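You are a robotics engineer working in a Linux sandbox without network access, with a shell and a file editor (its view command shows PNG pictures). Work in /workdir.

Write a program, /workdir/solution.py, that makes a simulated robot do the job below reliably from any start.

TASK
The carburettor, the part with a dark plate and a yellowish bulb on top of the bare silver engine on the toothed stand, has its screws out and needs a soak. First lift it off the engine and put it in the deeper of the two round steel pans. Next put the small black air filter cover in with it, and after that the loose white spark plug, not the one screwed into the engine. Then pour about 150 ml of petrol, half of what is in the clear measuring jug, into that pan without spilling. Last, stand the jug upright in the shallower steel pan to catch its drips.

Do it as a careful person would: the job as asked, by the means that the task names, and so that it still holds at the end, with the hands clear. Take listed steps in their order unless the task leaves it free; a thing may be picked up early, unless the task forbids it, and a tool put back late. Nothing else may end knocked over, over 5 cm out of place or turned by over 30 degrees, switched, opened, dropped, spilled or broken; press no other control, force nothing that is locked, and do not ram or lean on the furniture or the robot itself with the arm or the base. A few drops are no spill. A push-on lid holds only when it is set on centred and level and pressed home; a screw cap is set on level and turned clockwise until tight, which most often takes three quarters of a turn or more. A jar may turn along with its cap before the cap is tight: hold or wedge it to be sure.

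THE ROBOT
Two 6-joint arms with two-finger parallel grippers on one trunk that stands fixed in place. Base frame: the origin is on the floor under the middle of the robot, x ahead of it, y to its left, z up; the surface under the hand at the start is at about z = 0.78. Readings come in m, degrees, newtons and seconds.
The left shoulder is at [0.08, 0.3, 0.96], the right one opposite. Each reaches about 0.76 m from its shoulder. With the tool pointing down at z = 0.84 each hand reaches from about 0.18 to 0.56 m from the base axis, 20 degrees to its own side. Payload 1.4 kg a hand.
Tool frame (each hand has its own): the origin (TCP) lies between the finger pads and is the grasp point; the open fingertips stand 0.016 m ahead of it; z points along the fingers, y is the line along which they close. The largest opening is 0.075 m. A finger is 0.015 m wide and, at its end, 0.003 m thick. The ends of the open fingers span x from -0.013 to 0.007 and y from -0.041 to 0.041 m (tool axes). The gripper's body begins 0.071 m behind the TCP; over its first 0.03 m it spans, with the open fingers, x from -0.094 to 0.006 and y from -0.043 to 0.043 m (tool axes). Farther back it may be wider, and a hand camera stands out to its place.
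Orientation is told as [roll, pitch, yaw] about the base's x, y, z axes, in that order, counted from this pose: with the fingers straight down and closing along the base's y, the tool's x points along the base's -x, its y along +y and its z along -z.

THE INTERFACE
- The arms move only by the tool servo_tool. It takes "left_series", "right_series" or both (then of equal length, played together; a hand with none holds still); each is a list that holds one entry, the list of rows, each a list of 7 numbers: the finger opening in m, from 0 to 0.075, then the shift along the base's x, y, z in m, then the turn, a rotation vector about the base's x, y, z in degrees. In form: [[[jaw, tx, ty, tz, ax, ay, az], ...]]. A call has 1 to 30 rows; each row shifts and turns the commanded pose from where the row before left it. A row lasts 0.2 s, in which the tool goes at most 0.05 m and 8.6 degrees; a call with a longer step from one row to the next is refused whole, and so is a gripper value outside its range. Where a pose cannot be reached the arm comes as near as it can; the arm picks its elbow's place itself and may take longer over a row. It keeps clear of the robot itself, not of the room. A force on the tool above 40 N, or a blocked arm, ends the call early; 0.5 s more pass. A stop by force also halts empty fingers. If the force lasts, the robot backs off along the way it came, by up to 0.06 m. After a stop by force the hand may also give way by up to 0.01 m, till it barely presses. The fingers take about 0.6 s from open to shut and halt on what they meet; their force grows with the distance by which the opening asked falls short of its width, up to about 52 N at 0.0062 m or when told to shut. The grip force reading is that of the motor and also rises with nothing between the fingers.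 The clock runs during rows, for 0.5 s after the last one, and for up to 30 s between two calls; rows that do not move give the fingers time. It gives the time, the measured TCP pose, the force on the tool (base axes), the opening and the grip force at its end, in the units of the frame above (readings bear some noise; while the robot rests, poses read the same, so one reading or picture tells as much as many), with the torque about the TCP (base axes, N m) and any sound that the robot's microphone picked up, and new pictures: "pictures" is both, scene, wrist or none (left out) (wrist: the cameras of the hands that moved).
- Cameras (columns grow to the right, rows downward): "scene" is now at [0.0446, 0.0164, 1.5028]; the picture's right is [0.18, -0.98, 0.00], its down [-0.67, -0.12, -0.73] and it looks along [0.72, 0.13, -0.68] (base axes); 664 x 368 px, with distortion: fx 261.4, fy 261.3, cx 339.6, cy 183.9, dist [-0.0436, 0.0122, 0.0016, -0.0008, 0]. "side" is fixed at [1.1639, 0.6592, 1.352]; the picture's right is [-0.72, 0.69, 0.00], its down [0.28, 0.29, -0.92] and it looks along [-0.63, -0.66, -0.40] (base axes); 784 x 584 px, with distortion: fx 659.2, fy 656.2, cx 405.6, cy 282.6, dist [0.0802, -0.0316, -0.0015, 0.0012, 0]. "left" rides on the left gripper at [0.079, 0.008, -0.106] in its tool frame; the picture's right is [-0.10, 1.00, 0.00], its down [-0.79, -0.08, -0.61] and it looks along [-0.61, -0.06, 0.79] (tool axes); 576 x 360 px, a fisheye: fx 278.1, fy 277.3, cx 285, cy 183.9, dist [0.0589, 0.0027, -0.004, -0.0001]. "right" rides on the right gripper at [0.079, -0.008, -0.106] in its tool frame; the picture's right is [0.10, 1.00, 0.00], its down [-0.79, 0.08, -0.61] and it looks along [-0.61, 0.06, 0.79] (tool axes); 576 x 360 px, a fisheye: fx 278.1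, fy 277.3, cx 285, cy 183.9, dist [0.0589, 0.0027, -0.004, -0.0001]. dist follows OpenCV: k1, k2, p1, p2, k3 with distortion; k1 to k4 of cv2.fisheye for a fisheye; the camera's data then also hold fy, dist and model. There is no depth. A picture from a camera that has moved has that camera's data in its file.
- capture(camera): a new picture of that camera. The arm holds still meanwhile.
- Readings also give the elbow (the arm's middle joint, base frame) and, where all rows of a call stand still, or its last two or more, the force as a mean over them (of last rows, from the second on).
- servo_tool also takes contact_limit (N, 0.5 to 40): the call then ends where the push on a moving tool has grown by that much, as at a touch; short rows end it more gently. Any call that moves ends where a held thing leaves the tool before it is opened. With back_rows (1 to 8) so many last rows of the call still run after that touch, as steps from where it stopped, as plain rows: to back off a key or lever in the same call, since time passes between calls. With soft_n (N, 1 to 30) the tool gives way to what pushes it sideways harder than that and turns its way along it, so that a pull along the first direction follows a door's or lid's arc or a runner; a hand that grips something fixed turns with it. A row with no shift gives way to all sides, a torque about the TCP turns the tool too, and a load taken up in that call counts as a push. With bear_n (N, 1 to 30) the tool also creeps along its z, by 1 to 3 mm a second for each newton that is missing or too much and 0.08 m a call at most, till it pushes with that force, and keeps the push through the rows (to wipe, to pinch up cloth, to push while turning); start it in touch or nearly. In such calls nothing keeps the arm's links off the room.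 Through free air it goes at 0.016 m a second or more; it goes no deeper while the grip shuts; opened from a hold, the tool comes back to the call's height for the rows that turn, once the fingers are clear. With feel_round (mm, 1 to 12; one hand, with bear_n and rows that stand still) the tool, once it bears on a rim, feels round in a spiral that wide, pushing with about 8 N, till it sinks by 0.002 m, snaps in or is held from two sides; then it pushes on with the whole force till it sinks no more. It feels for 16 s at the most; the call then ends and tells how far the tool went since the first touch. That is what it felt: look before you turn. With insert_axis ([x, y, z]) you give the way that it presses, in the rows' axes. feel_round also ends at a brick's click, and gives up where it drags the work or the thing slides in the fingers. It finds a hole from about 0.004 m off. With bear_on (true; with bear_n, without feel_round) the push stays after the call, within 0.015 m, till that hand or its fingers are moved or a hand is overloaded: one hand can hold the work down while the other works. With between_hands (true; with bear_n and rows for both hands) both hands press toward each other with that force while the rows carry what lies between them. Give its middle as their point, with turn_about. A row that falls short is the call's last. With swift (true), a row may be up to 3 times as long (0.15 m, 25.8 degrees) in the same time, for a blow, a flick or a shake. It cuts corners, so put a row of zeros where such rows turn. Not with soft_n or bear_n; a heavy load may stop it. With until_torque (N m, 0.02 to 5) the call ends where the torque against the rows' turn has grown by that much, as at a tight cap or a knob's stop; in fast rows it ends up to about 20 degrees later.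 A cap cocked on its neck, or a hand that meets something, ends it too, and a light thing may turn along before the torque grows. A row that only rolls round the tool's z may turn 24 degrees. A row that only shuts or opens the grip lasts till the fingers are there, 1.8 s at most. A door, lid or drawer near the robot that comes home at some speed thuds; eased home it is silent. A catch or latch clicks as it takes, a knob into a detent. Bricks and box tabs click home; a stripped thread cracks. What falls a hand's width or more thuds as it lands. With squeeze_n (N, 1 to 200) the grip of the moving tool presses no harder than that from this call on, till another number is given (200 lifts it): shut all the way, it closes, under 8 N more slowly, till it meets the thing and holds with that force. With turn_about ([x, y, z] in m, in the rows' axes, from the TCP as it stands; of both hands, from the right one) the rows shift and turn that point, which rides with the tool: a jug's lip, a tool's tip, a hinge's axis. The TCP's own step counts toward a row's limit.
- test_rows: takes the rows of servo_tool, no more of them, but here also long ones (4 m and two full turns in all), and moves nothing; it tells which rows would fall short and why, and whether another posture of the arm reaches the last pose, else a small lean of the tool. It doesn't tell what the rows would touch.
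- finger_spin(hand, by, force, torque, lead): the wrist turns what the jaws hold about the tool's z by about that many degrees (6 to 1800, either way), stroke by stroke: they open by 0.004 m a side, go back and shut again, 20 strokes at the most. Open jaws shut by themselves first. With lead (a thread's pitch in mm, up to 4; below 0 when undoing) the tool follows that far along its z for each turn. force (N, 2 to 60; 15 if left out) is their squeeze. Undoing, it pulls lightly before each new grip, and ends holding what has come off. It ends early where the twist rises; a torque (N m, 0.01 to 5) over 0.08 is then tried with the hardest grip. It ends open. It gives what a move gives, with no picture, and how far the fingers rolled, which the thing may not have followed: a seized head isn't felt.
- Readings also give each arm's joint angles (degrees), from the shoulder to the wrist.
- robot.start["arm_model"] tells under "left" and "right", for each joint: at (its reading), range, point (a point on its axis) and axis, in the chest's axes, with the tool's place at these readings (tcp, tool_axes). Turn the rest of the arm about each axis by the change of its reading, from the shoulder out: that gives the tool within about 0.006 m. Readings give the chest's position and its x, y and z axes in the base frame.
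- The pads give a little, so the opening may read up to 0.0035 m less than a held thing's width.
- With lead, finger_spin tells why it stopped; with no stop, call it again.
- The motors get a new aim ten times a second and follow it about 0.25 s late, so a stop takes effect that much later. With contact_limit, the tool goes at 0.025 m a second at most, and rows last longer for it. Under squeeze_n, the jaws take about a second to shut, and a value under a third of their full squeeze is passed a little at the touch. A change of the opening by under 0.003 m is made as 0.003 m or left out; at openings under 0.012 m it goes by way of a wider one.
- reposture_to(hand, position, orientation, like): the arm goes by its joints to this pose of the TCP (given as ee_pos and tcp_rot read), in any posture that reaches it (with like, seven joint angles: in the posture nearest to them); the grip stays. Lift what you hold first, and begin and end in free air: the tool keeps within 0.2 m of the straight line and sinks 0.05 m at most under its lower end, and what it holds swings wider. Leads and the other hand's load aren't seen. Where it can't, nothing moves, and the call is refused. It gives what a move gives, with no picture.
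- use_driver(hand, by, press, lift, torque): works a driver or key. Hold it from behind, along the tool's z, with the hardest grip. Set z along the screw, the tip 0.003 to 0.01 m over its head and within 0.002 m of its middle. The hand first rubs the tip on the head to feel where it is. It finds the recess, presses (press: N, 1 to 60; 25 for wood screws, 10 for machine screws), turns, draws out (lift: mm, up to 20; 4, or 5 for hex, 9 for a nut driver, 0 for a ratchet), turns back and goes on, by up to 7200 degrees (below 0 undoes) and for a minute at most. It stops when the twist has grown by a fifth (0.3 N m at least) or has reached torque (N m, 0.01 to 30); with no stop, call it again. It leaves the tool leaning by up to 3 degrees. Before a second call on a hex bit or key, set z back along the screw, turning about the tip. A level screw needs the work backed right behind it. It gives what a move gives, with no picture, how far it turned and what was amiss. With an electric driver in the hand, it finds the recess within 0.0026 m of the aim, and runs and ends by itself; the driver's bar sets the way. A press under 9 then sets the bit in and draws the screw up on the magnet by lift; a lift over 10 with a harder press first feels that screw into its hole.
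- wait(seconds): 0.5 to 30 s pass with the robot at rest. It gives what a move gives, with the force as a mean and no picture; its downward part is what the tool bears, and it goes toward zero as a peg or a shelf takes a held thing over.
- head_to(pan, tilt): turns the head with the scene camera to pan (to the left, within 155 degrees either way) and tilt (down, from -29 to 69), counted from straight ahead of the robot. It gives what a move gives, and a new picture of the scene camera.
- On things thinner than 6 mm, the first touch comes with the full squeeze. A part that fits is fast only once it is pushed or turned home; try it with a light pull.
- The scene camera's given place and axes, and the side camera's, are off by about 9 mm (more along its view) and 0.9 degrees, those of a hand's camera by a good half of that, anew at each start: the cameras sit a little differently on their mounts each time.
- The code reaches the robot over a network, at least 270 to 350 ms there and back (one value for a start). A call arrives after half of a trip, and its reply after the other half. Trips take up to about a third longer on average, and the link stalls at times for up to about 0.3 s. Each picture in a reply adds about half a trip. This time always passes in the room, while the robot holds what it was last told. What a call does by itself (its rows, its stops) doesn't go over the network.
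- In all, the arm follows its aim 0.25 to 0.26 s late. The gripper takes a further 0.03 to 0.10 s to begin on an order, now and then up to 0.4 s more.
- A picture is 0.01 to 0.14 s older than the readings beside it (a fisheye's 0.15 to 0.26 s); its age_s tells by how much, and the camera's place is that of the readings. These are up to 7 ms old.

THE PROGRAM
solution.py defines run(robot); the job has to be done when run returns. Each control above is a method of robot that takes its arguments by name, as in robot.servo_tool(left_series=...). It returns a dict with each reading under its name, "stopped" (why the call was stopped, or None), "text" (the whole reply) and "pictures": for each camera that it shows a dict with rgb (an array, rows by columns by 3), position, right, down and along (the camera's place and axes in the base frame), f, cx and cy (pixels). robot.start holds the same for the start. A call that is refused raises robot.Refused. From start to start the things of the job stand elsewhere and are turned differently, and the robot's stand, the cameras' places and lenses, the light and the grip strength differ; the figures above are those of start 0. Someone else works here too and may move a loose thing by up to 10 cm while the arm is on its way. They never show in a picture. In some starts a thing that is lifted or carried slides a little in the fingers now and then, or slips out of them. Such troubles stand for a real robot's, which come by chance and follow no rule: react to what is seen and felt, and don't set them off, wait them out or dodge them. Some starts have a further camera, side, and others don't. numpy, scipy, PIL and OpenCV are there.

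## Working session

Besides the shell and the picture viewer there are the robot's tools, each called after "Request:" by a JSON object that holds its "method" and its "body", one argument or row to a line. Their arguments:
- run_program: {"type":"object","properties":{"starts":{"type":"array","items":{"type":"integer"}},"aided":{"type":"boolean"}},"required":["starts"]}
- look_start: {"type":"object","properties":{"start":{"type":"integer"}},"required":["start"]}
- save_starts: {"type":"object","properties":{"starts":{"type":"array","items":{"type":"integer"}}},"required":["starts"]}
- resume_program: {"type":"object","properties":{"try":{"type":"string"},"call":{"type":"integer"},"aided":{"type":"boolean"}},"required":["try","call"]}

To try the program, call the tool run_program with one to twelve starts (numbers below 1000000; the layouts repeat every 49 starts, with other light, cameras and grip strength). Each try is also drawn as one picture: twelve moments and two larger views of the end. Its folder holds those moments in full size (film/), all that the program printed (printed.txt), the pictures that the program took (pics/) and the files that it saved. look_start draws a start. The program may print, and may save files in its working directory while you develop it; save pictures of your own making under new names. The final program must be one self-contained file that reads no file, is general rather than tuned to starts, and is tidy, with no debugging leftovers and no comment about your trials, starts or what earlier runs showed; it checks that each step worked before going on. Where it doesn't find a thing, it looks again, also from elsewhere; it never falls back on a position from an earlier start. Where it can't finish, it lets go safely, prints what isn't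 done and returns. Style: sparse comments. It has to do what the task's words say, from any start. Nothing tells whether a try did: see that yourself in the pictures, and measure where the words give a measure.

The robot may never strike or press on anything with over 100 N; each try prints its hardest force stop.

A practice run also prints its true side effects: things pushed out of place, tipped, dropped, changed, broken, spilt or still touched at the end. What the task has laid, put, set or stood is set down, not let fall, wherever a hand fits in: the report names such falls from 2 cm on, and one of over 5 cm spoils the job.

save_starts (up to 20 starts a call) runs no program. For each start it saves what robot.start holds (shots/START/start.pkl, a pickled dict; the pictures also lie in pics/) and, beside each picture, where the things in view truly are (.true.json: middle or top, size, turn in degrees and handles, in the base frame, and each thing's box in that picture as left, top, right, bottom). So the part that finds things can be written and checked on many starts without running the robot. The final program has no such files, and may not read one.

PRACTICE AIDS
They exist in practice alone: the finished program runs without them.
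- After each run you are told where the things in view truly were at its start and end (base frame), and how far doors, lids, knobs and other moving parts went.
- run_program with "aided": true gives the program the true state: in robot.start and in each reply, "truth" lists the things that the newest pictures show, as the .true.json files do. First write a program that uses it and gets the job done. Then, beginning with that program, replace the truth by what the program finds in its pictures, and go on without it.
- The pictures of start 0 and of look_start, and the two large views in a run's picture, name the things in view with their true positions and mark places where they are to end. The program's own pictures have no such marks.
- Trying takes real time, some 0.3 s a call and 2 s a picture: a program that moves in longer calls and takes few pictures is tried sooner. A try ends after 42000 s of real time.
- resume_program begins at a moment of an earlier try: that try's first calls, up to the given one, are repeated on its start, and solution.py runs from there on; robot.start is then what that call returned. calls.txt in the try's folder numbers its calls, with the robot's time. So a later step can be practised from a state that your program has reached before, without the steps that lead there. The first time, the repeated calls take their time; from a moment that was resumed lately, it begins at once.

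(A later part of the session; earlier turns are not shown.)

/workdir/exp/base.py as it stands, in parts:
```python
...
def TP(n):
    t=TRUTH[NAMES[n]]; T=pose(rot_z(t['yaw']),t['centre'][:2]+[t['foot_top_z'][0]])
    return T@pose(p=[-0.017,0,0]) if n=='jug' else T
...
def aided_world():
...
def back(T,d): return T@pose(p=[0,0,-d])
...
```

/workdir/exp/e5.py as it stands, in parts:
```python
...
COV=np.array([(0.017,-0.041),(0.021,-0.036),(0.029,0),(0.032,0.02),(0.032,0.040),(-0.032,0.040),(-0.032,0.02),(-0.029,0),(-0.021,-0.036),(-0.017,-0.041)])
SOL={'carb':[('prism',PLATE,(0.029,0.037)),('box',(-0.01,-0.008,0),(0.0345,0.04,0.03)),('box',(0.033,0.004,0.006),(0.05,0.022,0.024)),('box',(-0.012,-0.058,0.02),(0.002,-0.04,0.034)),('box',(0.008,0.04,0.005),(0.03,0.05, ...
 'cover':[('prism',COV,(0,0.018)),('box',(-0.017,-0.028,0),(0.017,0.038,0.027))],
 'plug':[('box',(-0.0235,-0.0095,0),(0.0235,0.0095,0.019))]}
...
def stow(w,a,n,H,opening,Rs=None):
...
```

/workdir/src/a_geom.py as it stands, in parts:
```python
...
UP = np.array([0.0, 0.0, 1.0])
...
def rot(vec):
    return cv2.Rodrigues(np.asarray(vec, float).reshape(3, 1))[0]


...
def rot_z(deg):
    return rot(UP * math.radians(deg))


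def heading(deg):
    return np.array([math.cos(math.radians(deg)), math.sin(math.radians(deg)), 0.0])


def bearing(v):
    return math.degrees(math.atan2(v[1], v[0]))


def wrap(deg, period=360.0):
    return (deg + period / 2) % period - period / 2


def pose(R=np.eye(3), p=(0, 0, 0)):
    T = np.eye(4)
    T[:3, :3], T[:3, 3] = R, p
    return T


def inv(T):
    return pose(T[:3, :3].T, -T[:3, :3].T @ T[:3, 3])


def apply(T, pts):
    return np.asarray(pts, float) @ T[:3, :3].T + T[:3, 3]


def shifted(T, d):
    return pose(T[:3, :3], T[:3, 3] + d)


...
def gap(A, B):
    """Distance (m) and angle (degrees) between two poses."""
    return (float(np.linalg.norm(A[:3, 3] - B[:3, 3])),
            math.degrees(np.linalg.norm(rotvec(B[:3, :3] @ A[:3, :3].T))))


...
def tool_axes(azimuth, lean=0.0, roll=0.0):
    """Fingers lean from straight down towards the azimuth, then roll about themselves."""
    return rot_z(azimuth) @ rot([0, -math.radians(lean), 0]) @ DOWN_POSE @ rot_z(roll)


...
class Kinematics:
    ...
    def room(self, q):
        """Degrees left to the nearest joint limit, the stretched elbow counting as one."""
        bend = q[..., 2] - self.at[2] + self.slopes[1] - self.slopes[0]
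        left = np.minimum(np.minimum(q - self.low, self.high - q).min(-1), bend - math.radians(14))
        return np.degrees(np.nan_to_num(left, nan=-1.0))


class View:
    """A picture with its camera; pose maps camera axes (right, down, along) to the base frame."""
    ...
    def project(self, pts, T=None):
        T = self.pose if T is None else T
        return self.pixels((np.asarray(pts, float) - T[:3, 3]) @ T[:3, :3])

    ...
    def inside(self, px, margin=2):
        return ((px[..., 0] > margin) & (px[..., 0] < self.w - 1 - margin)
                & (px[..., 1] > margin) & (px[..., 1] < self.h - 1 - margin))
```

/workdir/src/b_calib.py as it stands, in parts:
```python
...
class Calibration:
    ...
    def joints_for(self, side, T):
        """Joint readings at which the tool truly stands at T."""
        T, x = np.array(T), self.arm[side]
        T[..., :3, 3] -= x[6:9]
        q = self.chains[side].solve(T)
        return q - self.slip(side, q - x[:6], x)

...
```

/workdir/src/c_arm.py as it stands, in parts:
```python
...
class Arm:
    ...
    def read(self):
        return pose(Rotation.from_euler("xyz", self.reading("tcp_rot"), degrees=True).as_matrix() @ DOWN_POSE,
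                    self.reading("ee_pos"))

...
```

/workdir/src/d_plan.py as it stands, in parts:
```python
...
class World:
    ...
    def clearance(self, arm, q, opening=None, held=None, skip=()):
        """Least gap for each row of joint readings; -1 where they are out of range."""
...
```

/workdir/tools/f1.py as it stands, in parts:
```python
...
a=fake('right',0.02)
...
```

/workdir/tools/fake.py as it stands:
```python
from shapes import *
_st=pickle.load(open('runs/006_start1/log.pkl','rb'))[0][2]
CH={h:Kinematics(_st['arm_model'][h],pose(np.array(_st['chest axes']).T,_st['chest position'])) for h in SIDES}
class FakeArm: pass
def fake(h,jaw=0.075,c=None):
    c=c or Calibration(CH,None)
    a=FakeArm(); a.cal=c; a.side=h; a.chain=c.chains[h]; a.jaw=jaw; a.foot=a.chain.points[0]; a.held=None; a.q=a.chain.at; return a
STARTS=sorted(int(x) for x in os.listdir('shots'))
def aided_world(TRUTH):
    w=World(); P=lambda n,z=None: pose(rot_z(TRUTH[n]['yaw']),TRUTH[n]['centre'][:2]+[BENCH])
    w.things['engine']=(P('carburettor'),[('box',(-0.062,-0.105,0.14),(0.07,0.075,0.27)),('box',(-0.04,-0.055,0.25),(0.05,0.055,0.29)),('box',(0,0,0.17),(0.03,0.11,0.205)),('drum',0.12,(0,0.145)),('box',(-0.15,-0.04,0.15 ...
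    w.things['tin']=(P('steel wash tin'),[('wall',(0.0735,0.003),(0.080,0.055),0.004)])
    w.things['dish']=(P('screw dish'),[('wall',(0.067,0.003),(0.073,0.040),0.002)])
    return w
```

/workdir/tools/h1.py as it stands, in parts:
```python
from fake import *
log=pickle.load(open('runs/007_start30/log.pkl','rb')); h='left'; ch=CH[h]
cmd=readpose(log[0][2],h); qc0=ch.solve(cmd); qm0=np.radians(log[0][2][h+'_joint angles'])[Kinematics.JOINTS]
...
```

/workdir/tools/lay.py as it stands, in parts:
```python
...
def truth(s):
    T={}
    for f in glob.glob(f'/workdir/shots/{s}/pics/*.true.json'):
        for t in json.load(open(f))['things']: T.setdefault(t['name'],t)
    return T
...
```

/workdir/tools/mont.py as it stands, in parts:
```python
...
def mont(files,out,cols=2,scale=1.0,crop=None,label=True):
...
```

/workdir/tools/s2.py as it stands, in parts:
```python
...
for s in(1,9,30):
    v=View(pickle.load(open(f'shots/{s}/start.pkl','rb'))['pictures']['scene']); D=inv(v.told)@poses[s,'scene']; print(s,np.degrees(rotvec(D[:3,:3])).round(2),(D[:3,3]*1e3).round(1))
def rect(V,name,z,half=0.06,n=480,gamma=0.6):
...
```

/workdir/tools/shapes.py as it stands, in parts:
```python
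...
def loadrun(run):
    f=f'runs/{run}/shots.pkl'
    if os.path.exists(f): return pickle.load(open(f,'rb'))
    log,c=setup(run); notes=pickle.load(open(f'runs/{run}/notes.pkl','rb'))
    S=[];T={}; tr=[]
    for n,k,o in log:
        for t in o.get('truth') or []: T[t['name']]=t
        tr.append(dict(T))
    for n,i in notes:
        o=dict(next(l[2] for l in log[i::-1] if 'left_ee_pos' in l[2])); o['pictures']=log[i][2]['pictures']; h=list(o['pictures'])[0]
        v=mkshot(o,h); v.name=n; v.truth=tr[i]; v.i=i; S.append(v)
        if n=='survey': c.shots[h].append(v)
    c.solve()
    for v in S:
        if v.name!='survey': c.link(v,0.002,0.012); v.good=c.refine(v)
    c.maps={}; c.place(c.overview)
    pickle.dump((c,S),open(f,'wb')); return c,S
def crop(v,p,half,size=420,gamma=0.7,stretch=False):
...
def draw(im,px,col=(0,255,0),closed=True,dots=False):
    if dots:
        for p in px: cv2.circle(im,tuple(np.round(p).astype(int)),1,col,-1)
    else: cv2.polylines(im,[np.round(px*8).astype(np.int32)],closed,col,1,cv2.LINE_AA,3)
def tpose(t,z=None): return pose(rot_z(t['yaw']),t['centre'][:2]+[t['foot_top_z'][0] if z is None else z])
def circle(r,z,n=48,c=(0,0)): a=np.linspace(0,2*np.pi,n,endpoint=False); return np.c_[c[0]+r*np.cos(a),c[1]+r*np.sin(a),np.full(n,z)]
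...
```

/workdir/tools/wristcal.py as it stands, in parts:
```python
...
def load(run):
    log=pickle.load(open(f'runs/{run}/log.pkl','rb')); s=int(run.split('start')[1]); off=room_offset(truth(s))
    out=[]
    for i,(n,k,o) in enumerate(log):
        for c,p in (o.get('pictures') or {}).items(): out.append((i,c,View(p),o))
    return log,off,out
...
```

View /workdir/v/a.png

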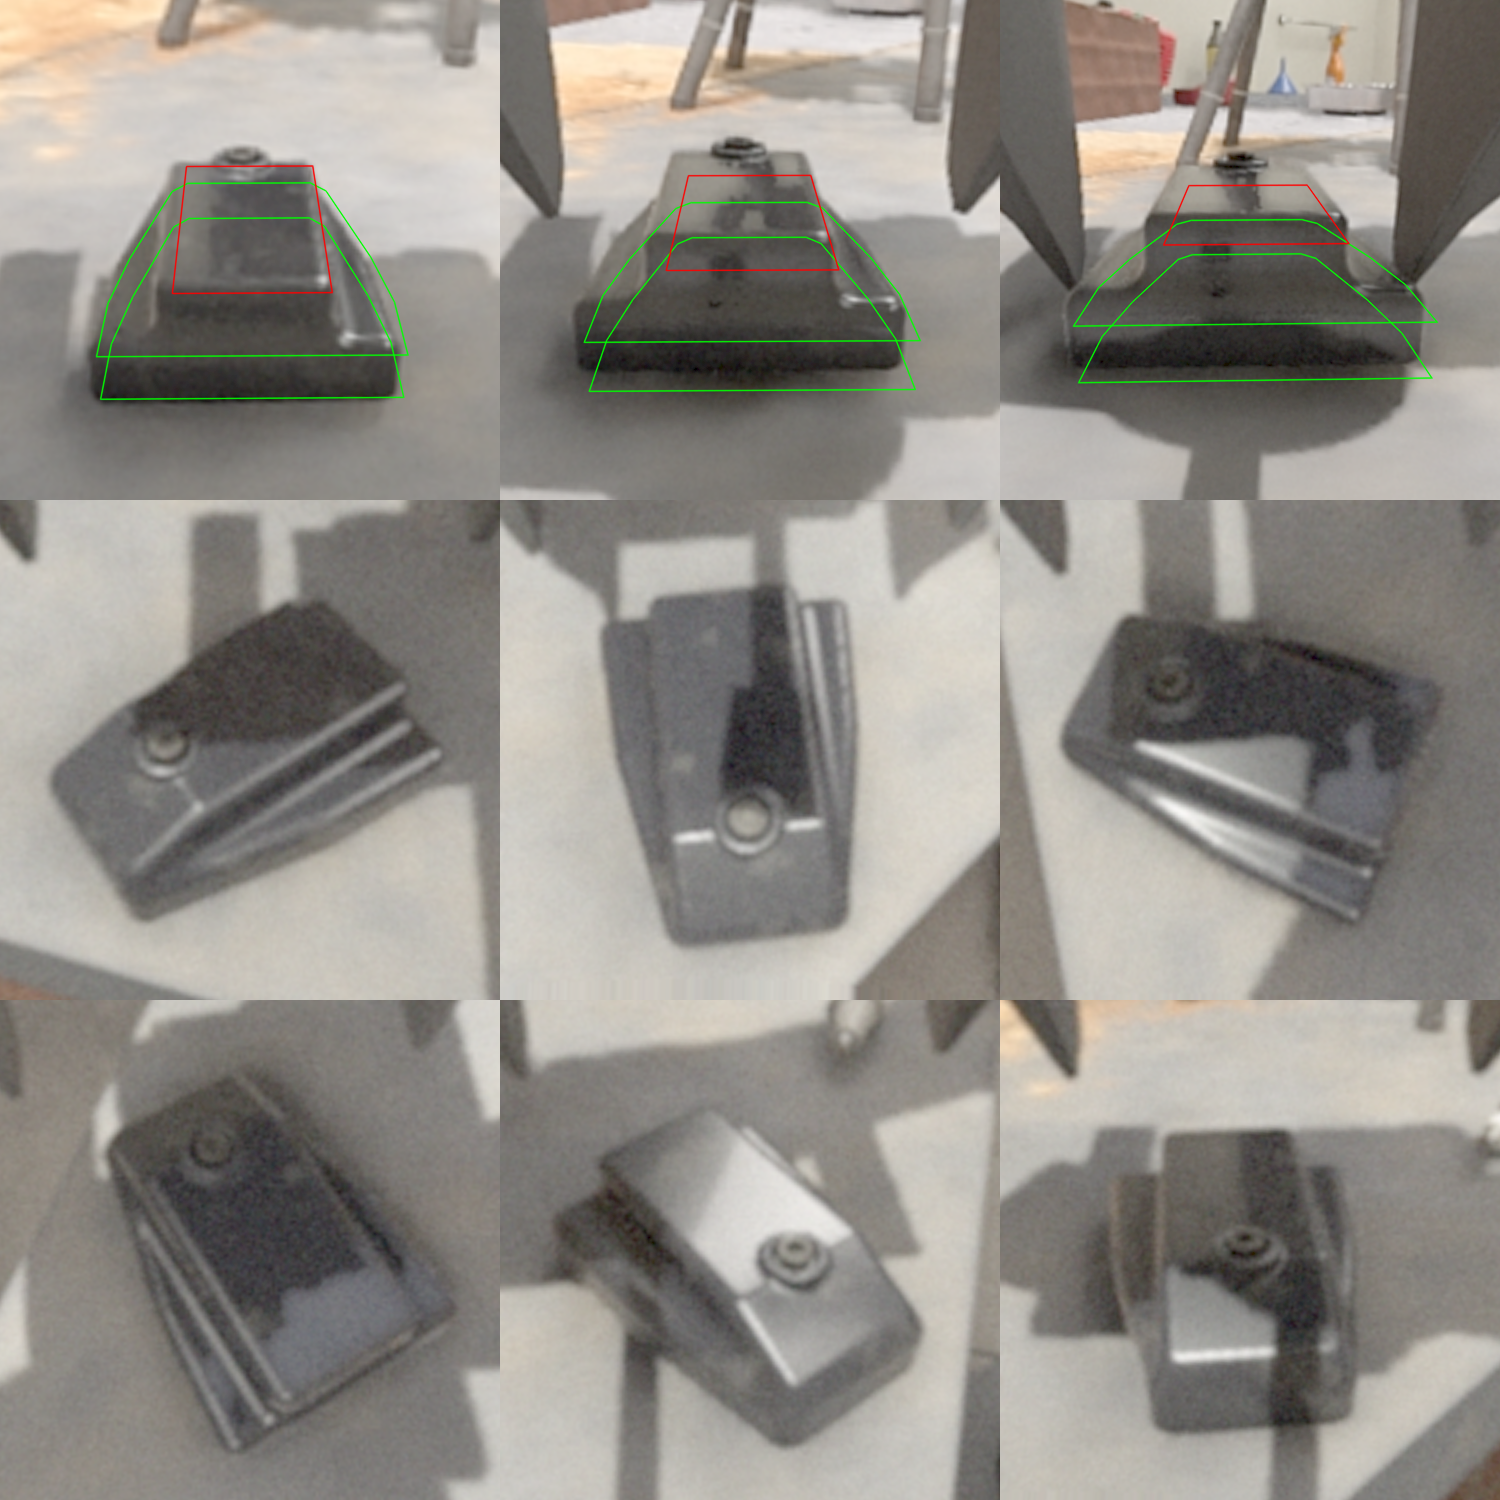

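```bash
cd /workdir && python3 - <<'E'
s=open('exp/e5.py').read()
s=s.replace("('box',(0.008,0.04,0.005),(0.03,0.05,0.025))]","('box',(0.005,0.03,0.005),(0.039,0.05,0.025))]").replace("('box',(0.033,0.004,0.006),(0.05,0.022,0.024))","('box',(0.033,0.004,0.006),(0.054,0.022,0.024))")
s=s.replace("[('prism',COV,(0,0.018)),('box',(-0.017,-0.028,0),(0.017,0.038,0.027))]","[('prism',COV,(0,0.014)),('box',(-0.0175,-0.03,0),(0.0175,0.04,0.026))]")
open('exp/e5.py','w').write(s)
E
cat > tools/p1.py <<'E'
from fake import *
TRUTH={}
exec(open('exp/base.py').read()); exec(open('exp/e5.py').read())
for s in(9,28,34,7):
    TRUTH.update(truth(s)); w=aided_world(); a=fake('left'); tin=TP('tin')[:3,3]; b=bearing(tin-a.foot); w.things['tin'][1].append(('drum',0.072,(0,0.004)))
    del w.things['carb']; G=pose(tool_axes(90,50 if s==28 else 45),[-0.0085,-0.023,0.039]); H=inv(G)
    T=stow(w,a,'carb',H,0.072,[rot_z(az-90)@H[:3,:3].T for az in np.arange(-40,41,10)+b]); C=T@H; w.things['carb']=(C,SOL['carb']); print('carb az',bearing(C[:3,1])-b,apply(inv(C),tin))
    Rs=[rot(heading(az)*math.radians(r))@tool_axes(az,L) for az in np.arange(-45,46,15)+b for L in(20,30,40,50) for r in(-45,-30,-15,0,15,30)]
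    for z,op in((0.0035,0.07),(0.013,0.045)):
      for L in(10,35):
        for flip in(0,180):
            G=pose(tool_axes(flip+90,L),[0,0,z+0.016*math.cos(math.radians(L))+0.007*math.sin(math.radians(L))]); tip=apply(G,[0.002,0,0.008]); G[:2,3]+=np.array((0,0.008))-tip[:2]
            print(z,L,flip,end=' '); T=stow(w,a,'cover',inv(G),op,Rs)
E
python3 tools/p1.py | grep -v "^stow best" | tr -d '\n' | sed 's/carb az/\ncarb az/g; s/stow best ([^)]*)[^)]*))/ /g; s/0\.0035 /\n flange /g; s/0\.013 /\n ridge /g'
```

```text
   stow [ 0.    -0.016] 0.0272 tilt 0
carb az 29.999999999999993 [-0.0105 -0.0019 -0.006 ]
 flange 10 0     stow [0.    0.028] 0.0607 tilt 30
 flange 10 180     stow [-0.004  0.028] 0.0626 tilt 30
 flange 35 0     stow [0.    0.024] 0.0567 tilt 5
 flange 35 180     stow [-0.008  0.024] 0.0568 tilt 5
 ridge 10 0     stow [0.004 0.028] 0.0607 tilt 30
 ridge 10 180     stow [0.    0.028] 0.0621 tilt 33
 ridge 35 0     stow [0.016 0.024] 0.0562 tilt 16
 ridge 35 180     stow [0.016 0.028] 0.0552 tilt 16   stow [ 0.    -0.016] 0.0272 tilt 0
carb az 9.999999999999996 [-0.0098 -
 flange -0.006 ]
 flange 10 0     stow [-0.016  0.028] 0.0695 tilt 40
 flange 10 180     stow [-0.016  0.024] 0.0659 tilt 30
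 flange 35 0     stow [-0.024  0.012] 0.0608 tilt 15
 flange 35 180     stow [-0.02   0.016] 0.0568 tilt 5
 ridge 10 0     stow [-0.02  0.02] 0.0677 tilt 33
 ridge 10 180     stow [-0.016  0.024] 0.0659 tilt 30
 ridge 35 0     stow [-0.008  0.032] 0.0593 tilt 16
 ridge 35 180     stow [-0.02   0.016] 0.0568 tilt 5   stow [ 0.    -0.016] 0.0272 tilt 0
carb az 9.999999999999986 [-0.0091 -0.0047 -0.006 ]
 flange 10 0     stow [-0.004  0.024] 0.059 tilt 10
 flange 10 180     stow [0.    0.028] 0.058 tilt 10
 flange 35 0     stow [ 0.016 -0.02 ] 0.0575 tilt 5
 flange 35 180     stow [-0.028  0.   ] 0.0575 tilt 5
 ridge 10 0     stow [0.02  0.024] 0.0579 tilt 18
 ridge 10 180     stow [-0.028  0.008] 0.058 tilt 10
 ridge 35 0     stow [0.028 0.   ] 0.0558 tilt 5
 ridge 35 180     stow [0.024 0.016] 0.0572 tilt 16   stow [-0.004 -0.016] 0.0272 tilt 0
carb az 10.000000000000007 [-0.0107 -0.0027 -0.006 ]
 flange 10 0     stow [-0.02   0.016] 0.0633 tilt 20
 flange 10 180     stow [-0.024  0.016] 0.0621 tilt 20
 flange 35 0     stow [-0.02   0.012] 0.0574 tilt 5
 flange 35 180     stow [-0.024  0.004] 0.0575 tilt 5
 ridge 10 0     stow [-0.016  0.02 ] 0.0633 tilt 20
 ridge 10 180     stow [-0.024  0.016] 0.0621 tilt 20
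 ridge 35 0     stow [-0.012  0.02 ] 0.0574 tilt 5
 ridge 35 180     stow [0.016 0.028] 0.0559 tilt 16
```

```bash
cd /workdir
cat > tools/p2.py <<'E'
from fake import *
TRUTH={}
exec(open('exp/base.py').read()); exec(open('exp/e5.py').read())
for s in STARTS:
    TRUTH.update(truth(s)); w=aided_world(); a=fake('left'); tin=TP('tin')[:3,3]; b=bearing(tin-a.foot); P=TP('cover'); del w.things['carb']
    ok=[]
    for L in range(0,56,5):
        for flip in(0,180):
            G=pose(tool_axes(flip+90,L),[0,0,0.013+0.016*math.cos(math.radians(L))+0.007*math.sin(math.radians(L))])
            q=a.cal.joints_for('left',np.array([P@G,back(P@G,0.06),shifted(P@G,UP*0.04)]))
            if a.chain.room(q).min()>5 and w.clearance(a,q,0.055,skip=['cover']).min()>0.008: ok.append(L)
    pl=[]
    for L in range(0,56,5):
        for az in np.arange(-40,41,10)+b:
            q=a.cal.joints_for('left',np.array([pose(tool_axes(az,L),tin+UP*z) for z in(0.07,0.11)]))
            if a.chain.room(q).min()>5 and w.clearance(a,q,0.05).min()>0.008: pl.append(L)
    d=P[:3,3]-a.foot
    print(s,f'r={np.linalg.norm(d[:2]):.2f} rel={wrap(bearing(P[:3,1])-bearing(d),180):+.0f}',(min(ok),max(ok)) if ok else None,(min(pl),max(pl)),'' if set(ok)&set(pl) else '<<<<',end=' ; ')
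E
python3 tools/p2.py
```

```text
0 r=0.51 rel=+88 None (30, 55) <<<< ; 1 r=0.38 rel=+59 (0, 50) (25, 55)  ; 2 r=0.45 rel=-47 (20, 50) (15, 55)  ; 3 r=0.43 rel=+90 (10, 40) (25, 55)  ; 4 r=0.37 rel=+81 (0, 30) (20, 55)  ; 5 r=0.36 rel=-72 (0, 50) (40, 55)  ; 6 r=0.43 rel=-17 (0, 50) (25, 55)  ; 7 r=0.39 rel=-70 (0, 50) (30, 55)  ; 8 r=0.50 rel=+88 None (20, 55) <<<< ; 9 r=0.35 rel=-69 (0, 50) (30, 55)  ; 10 r=0.37 rel=-22 (35, 50) (20, 55)  ; 11 r=0.47 rel=+59 (0, 5) (25, 55) <<<< ; 12 r=0.39 rel=-18 None (20, 55) <<<< ; 13 r=0.38 rel=-29 (0, 50) (10, 55)  ; 14 r=0.35 rel=-79 (0, 50) (20, 55)  ; 15 r=0.40 rel=+82 (0, 30) (20, 55)  ; 16 r=0.35 rel=+54 (0, 30) (15, 55)  ; 17 r=0.43 rel=-82 (35, 50) (30, 55)  ; 18 r=0.43 rel=+36 None (25, 55) <<<< ; 19 r=0.33 rel=-81 (0, 50) (35, 55)  ; 20 r=0.49 rel=-86 (20, 35) (25, 55)  ; 21 r=0.55 rel=-43 (40, 50) (30, 55)  ; 23 r=0.27 rel=+35 (0, 50) (10, 55)  ; 24 r=0.34 rel=-72 (0, 50) (25, 55)  ; 25 r=0.32 rel=-3 (0, 50) (35, 55)  ; 26 r=0.38 rel=-86 (20, 45) (25, 55)  ; 27 r=0.46 rel=-4 (5, 50) (25, 55)  ; 28 r=0.53 rel=+11 (15, 50) (45, 55)  ; 29 r=0.35 rel=+28 (0, 50) (20, 55)  ; 30 r=0.31 rel=-57 (0, 50) (15, 55)  ; 31 r=0.36 rel=+50 (0, 40) (30, 55)  ; 32 r=0.46 rel=-38 (0, 50) (35, 55)  ; 33 r=0.27 rel=+71 (0, 35) (20, 55)  ; 34 r=0.38 rel=+22 (0, 50) (0, 55)  ; 35 r=0.39 rel=-41 (40, 50) (20, 55)  ; 36 r=0.31 rel=+50 (0, 50) (10, 55)  ; 37 r=0.32 rel=+51 (0, 45) (25, 55)  ; 38 r=0.45 rel=-36 (0, 50) (30, 55)  ; 39 r=0.44 rel=+85 (0, 35) (35, 55)  ; 
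```

```bash
cd /workdir && cat > tools/s6.py <<'E'
from shapes import *
ims=[]
def overlay(im,pr,T):
    C=np.array([0.010,0.001,0])
    for z,r in((0.14,0.085),(0.0,0.11)): draw(im,pr(apply(T,circle(r,z)+C)),(0,255,0))
    lo,hi=(-0.061,-0.088,0.14),(0.058,0.072,0.27)
    for z in(lo[2],hi[2]): draw(im,pr(apply(T,[[lo[0],lo[1],z],[hi[0],lo[1],z],[hi[0],hi[1],z],[lo[0],hi[1],z]])),(0,0,255))
    for a in range(0,360,30):
        p=pr(apply(T,C+heading(a)*0.11)); cv2.putText(im,str(a),tuple(p.astype(int)),0,0.4,(0,255,255),1)
    draw(im,pr(apply(T,[[-0.021,0.07,0.238],[-0.096,0.027,0.225],[-0.144,-0.025,0.164]])),(255,0,255),False)
M,mok,poses=pickle.load(open('map.pkl','rb'))
for run,idx in(('009_start9',(58,77,83)),('007_start30',(16,))):
    c,S=loadrun(run); t=S[0].truth['carburettor']; T=tpose(t,0.78)
    V=[v for v in S if v.i in idx and v.inside(v.project(apply(T,[0,0,0.1])),5)]+[c.overview]
    for v in V:
        im,pr=crop(v,apply(T,[0,0,0.12]),0.2,size=560,gamma=0.8); overlay(im,pr,T); ims.append(im)
for s in(0,27):
    v=View(pickle.load(open(f'shots/{s}/start.pkl','rb'))['pictures']['side']); v.pose=poses[s,'side']; T=tpose(truth(s)['carburettor'],0.78)
    im,pr=crop(v,apply(T,[0,0,0.12]),0.2,size=560,gamma=0.8); overlay(im,pr,T); ims.append(im)
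mont(ims[:9],'v/a.png',3)
E
python3 tools/s6.py
```

```text
(no output)
```

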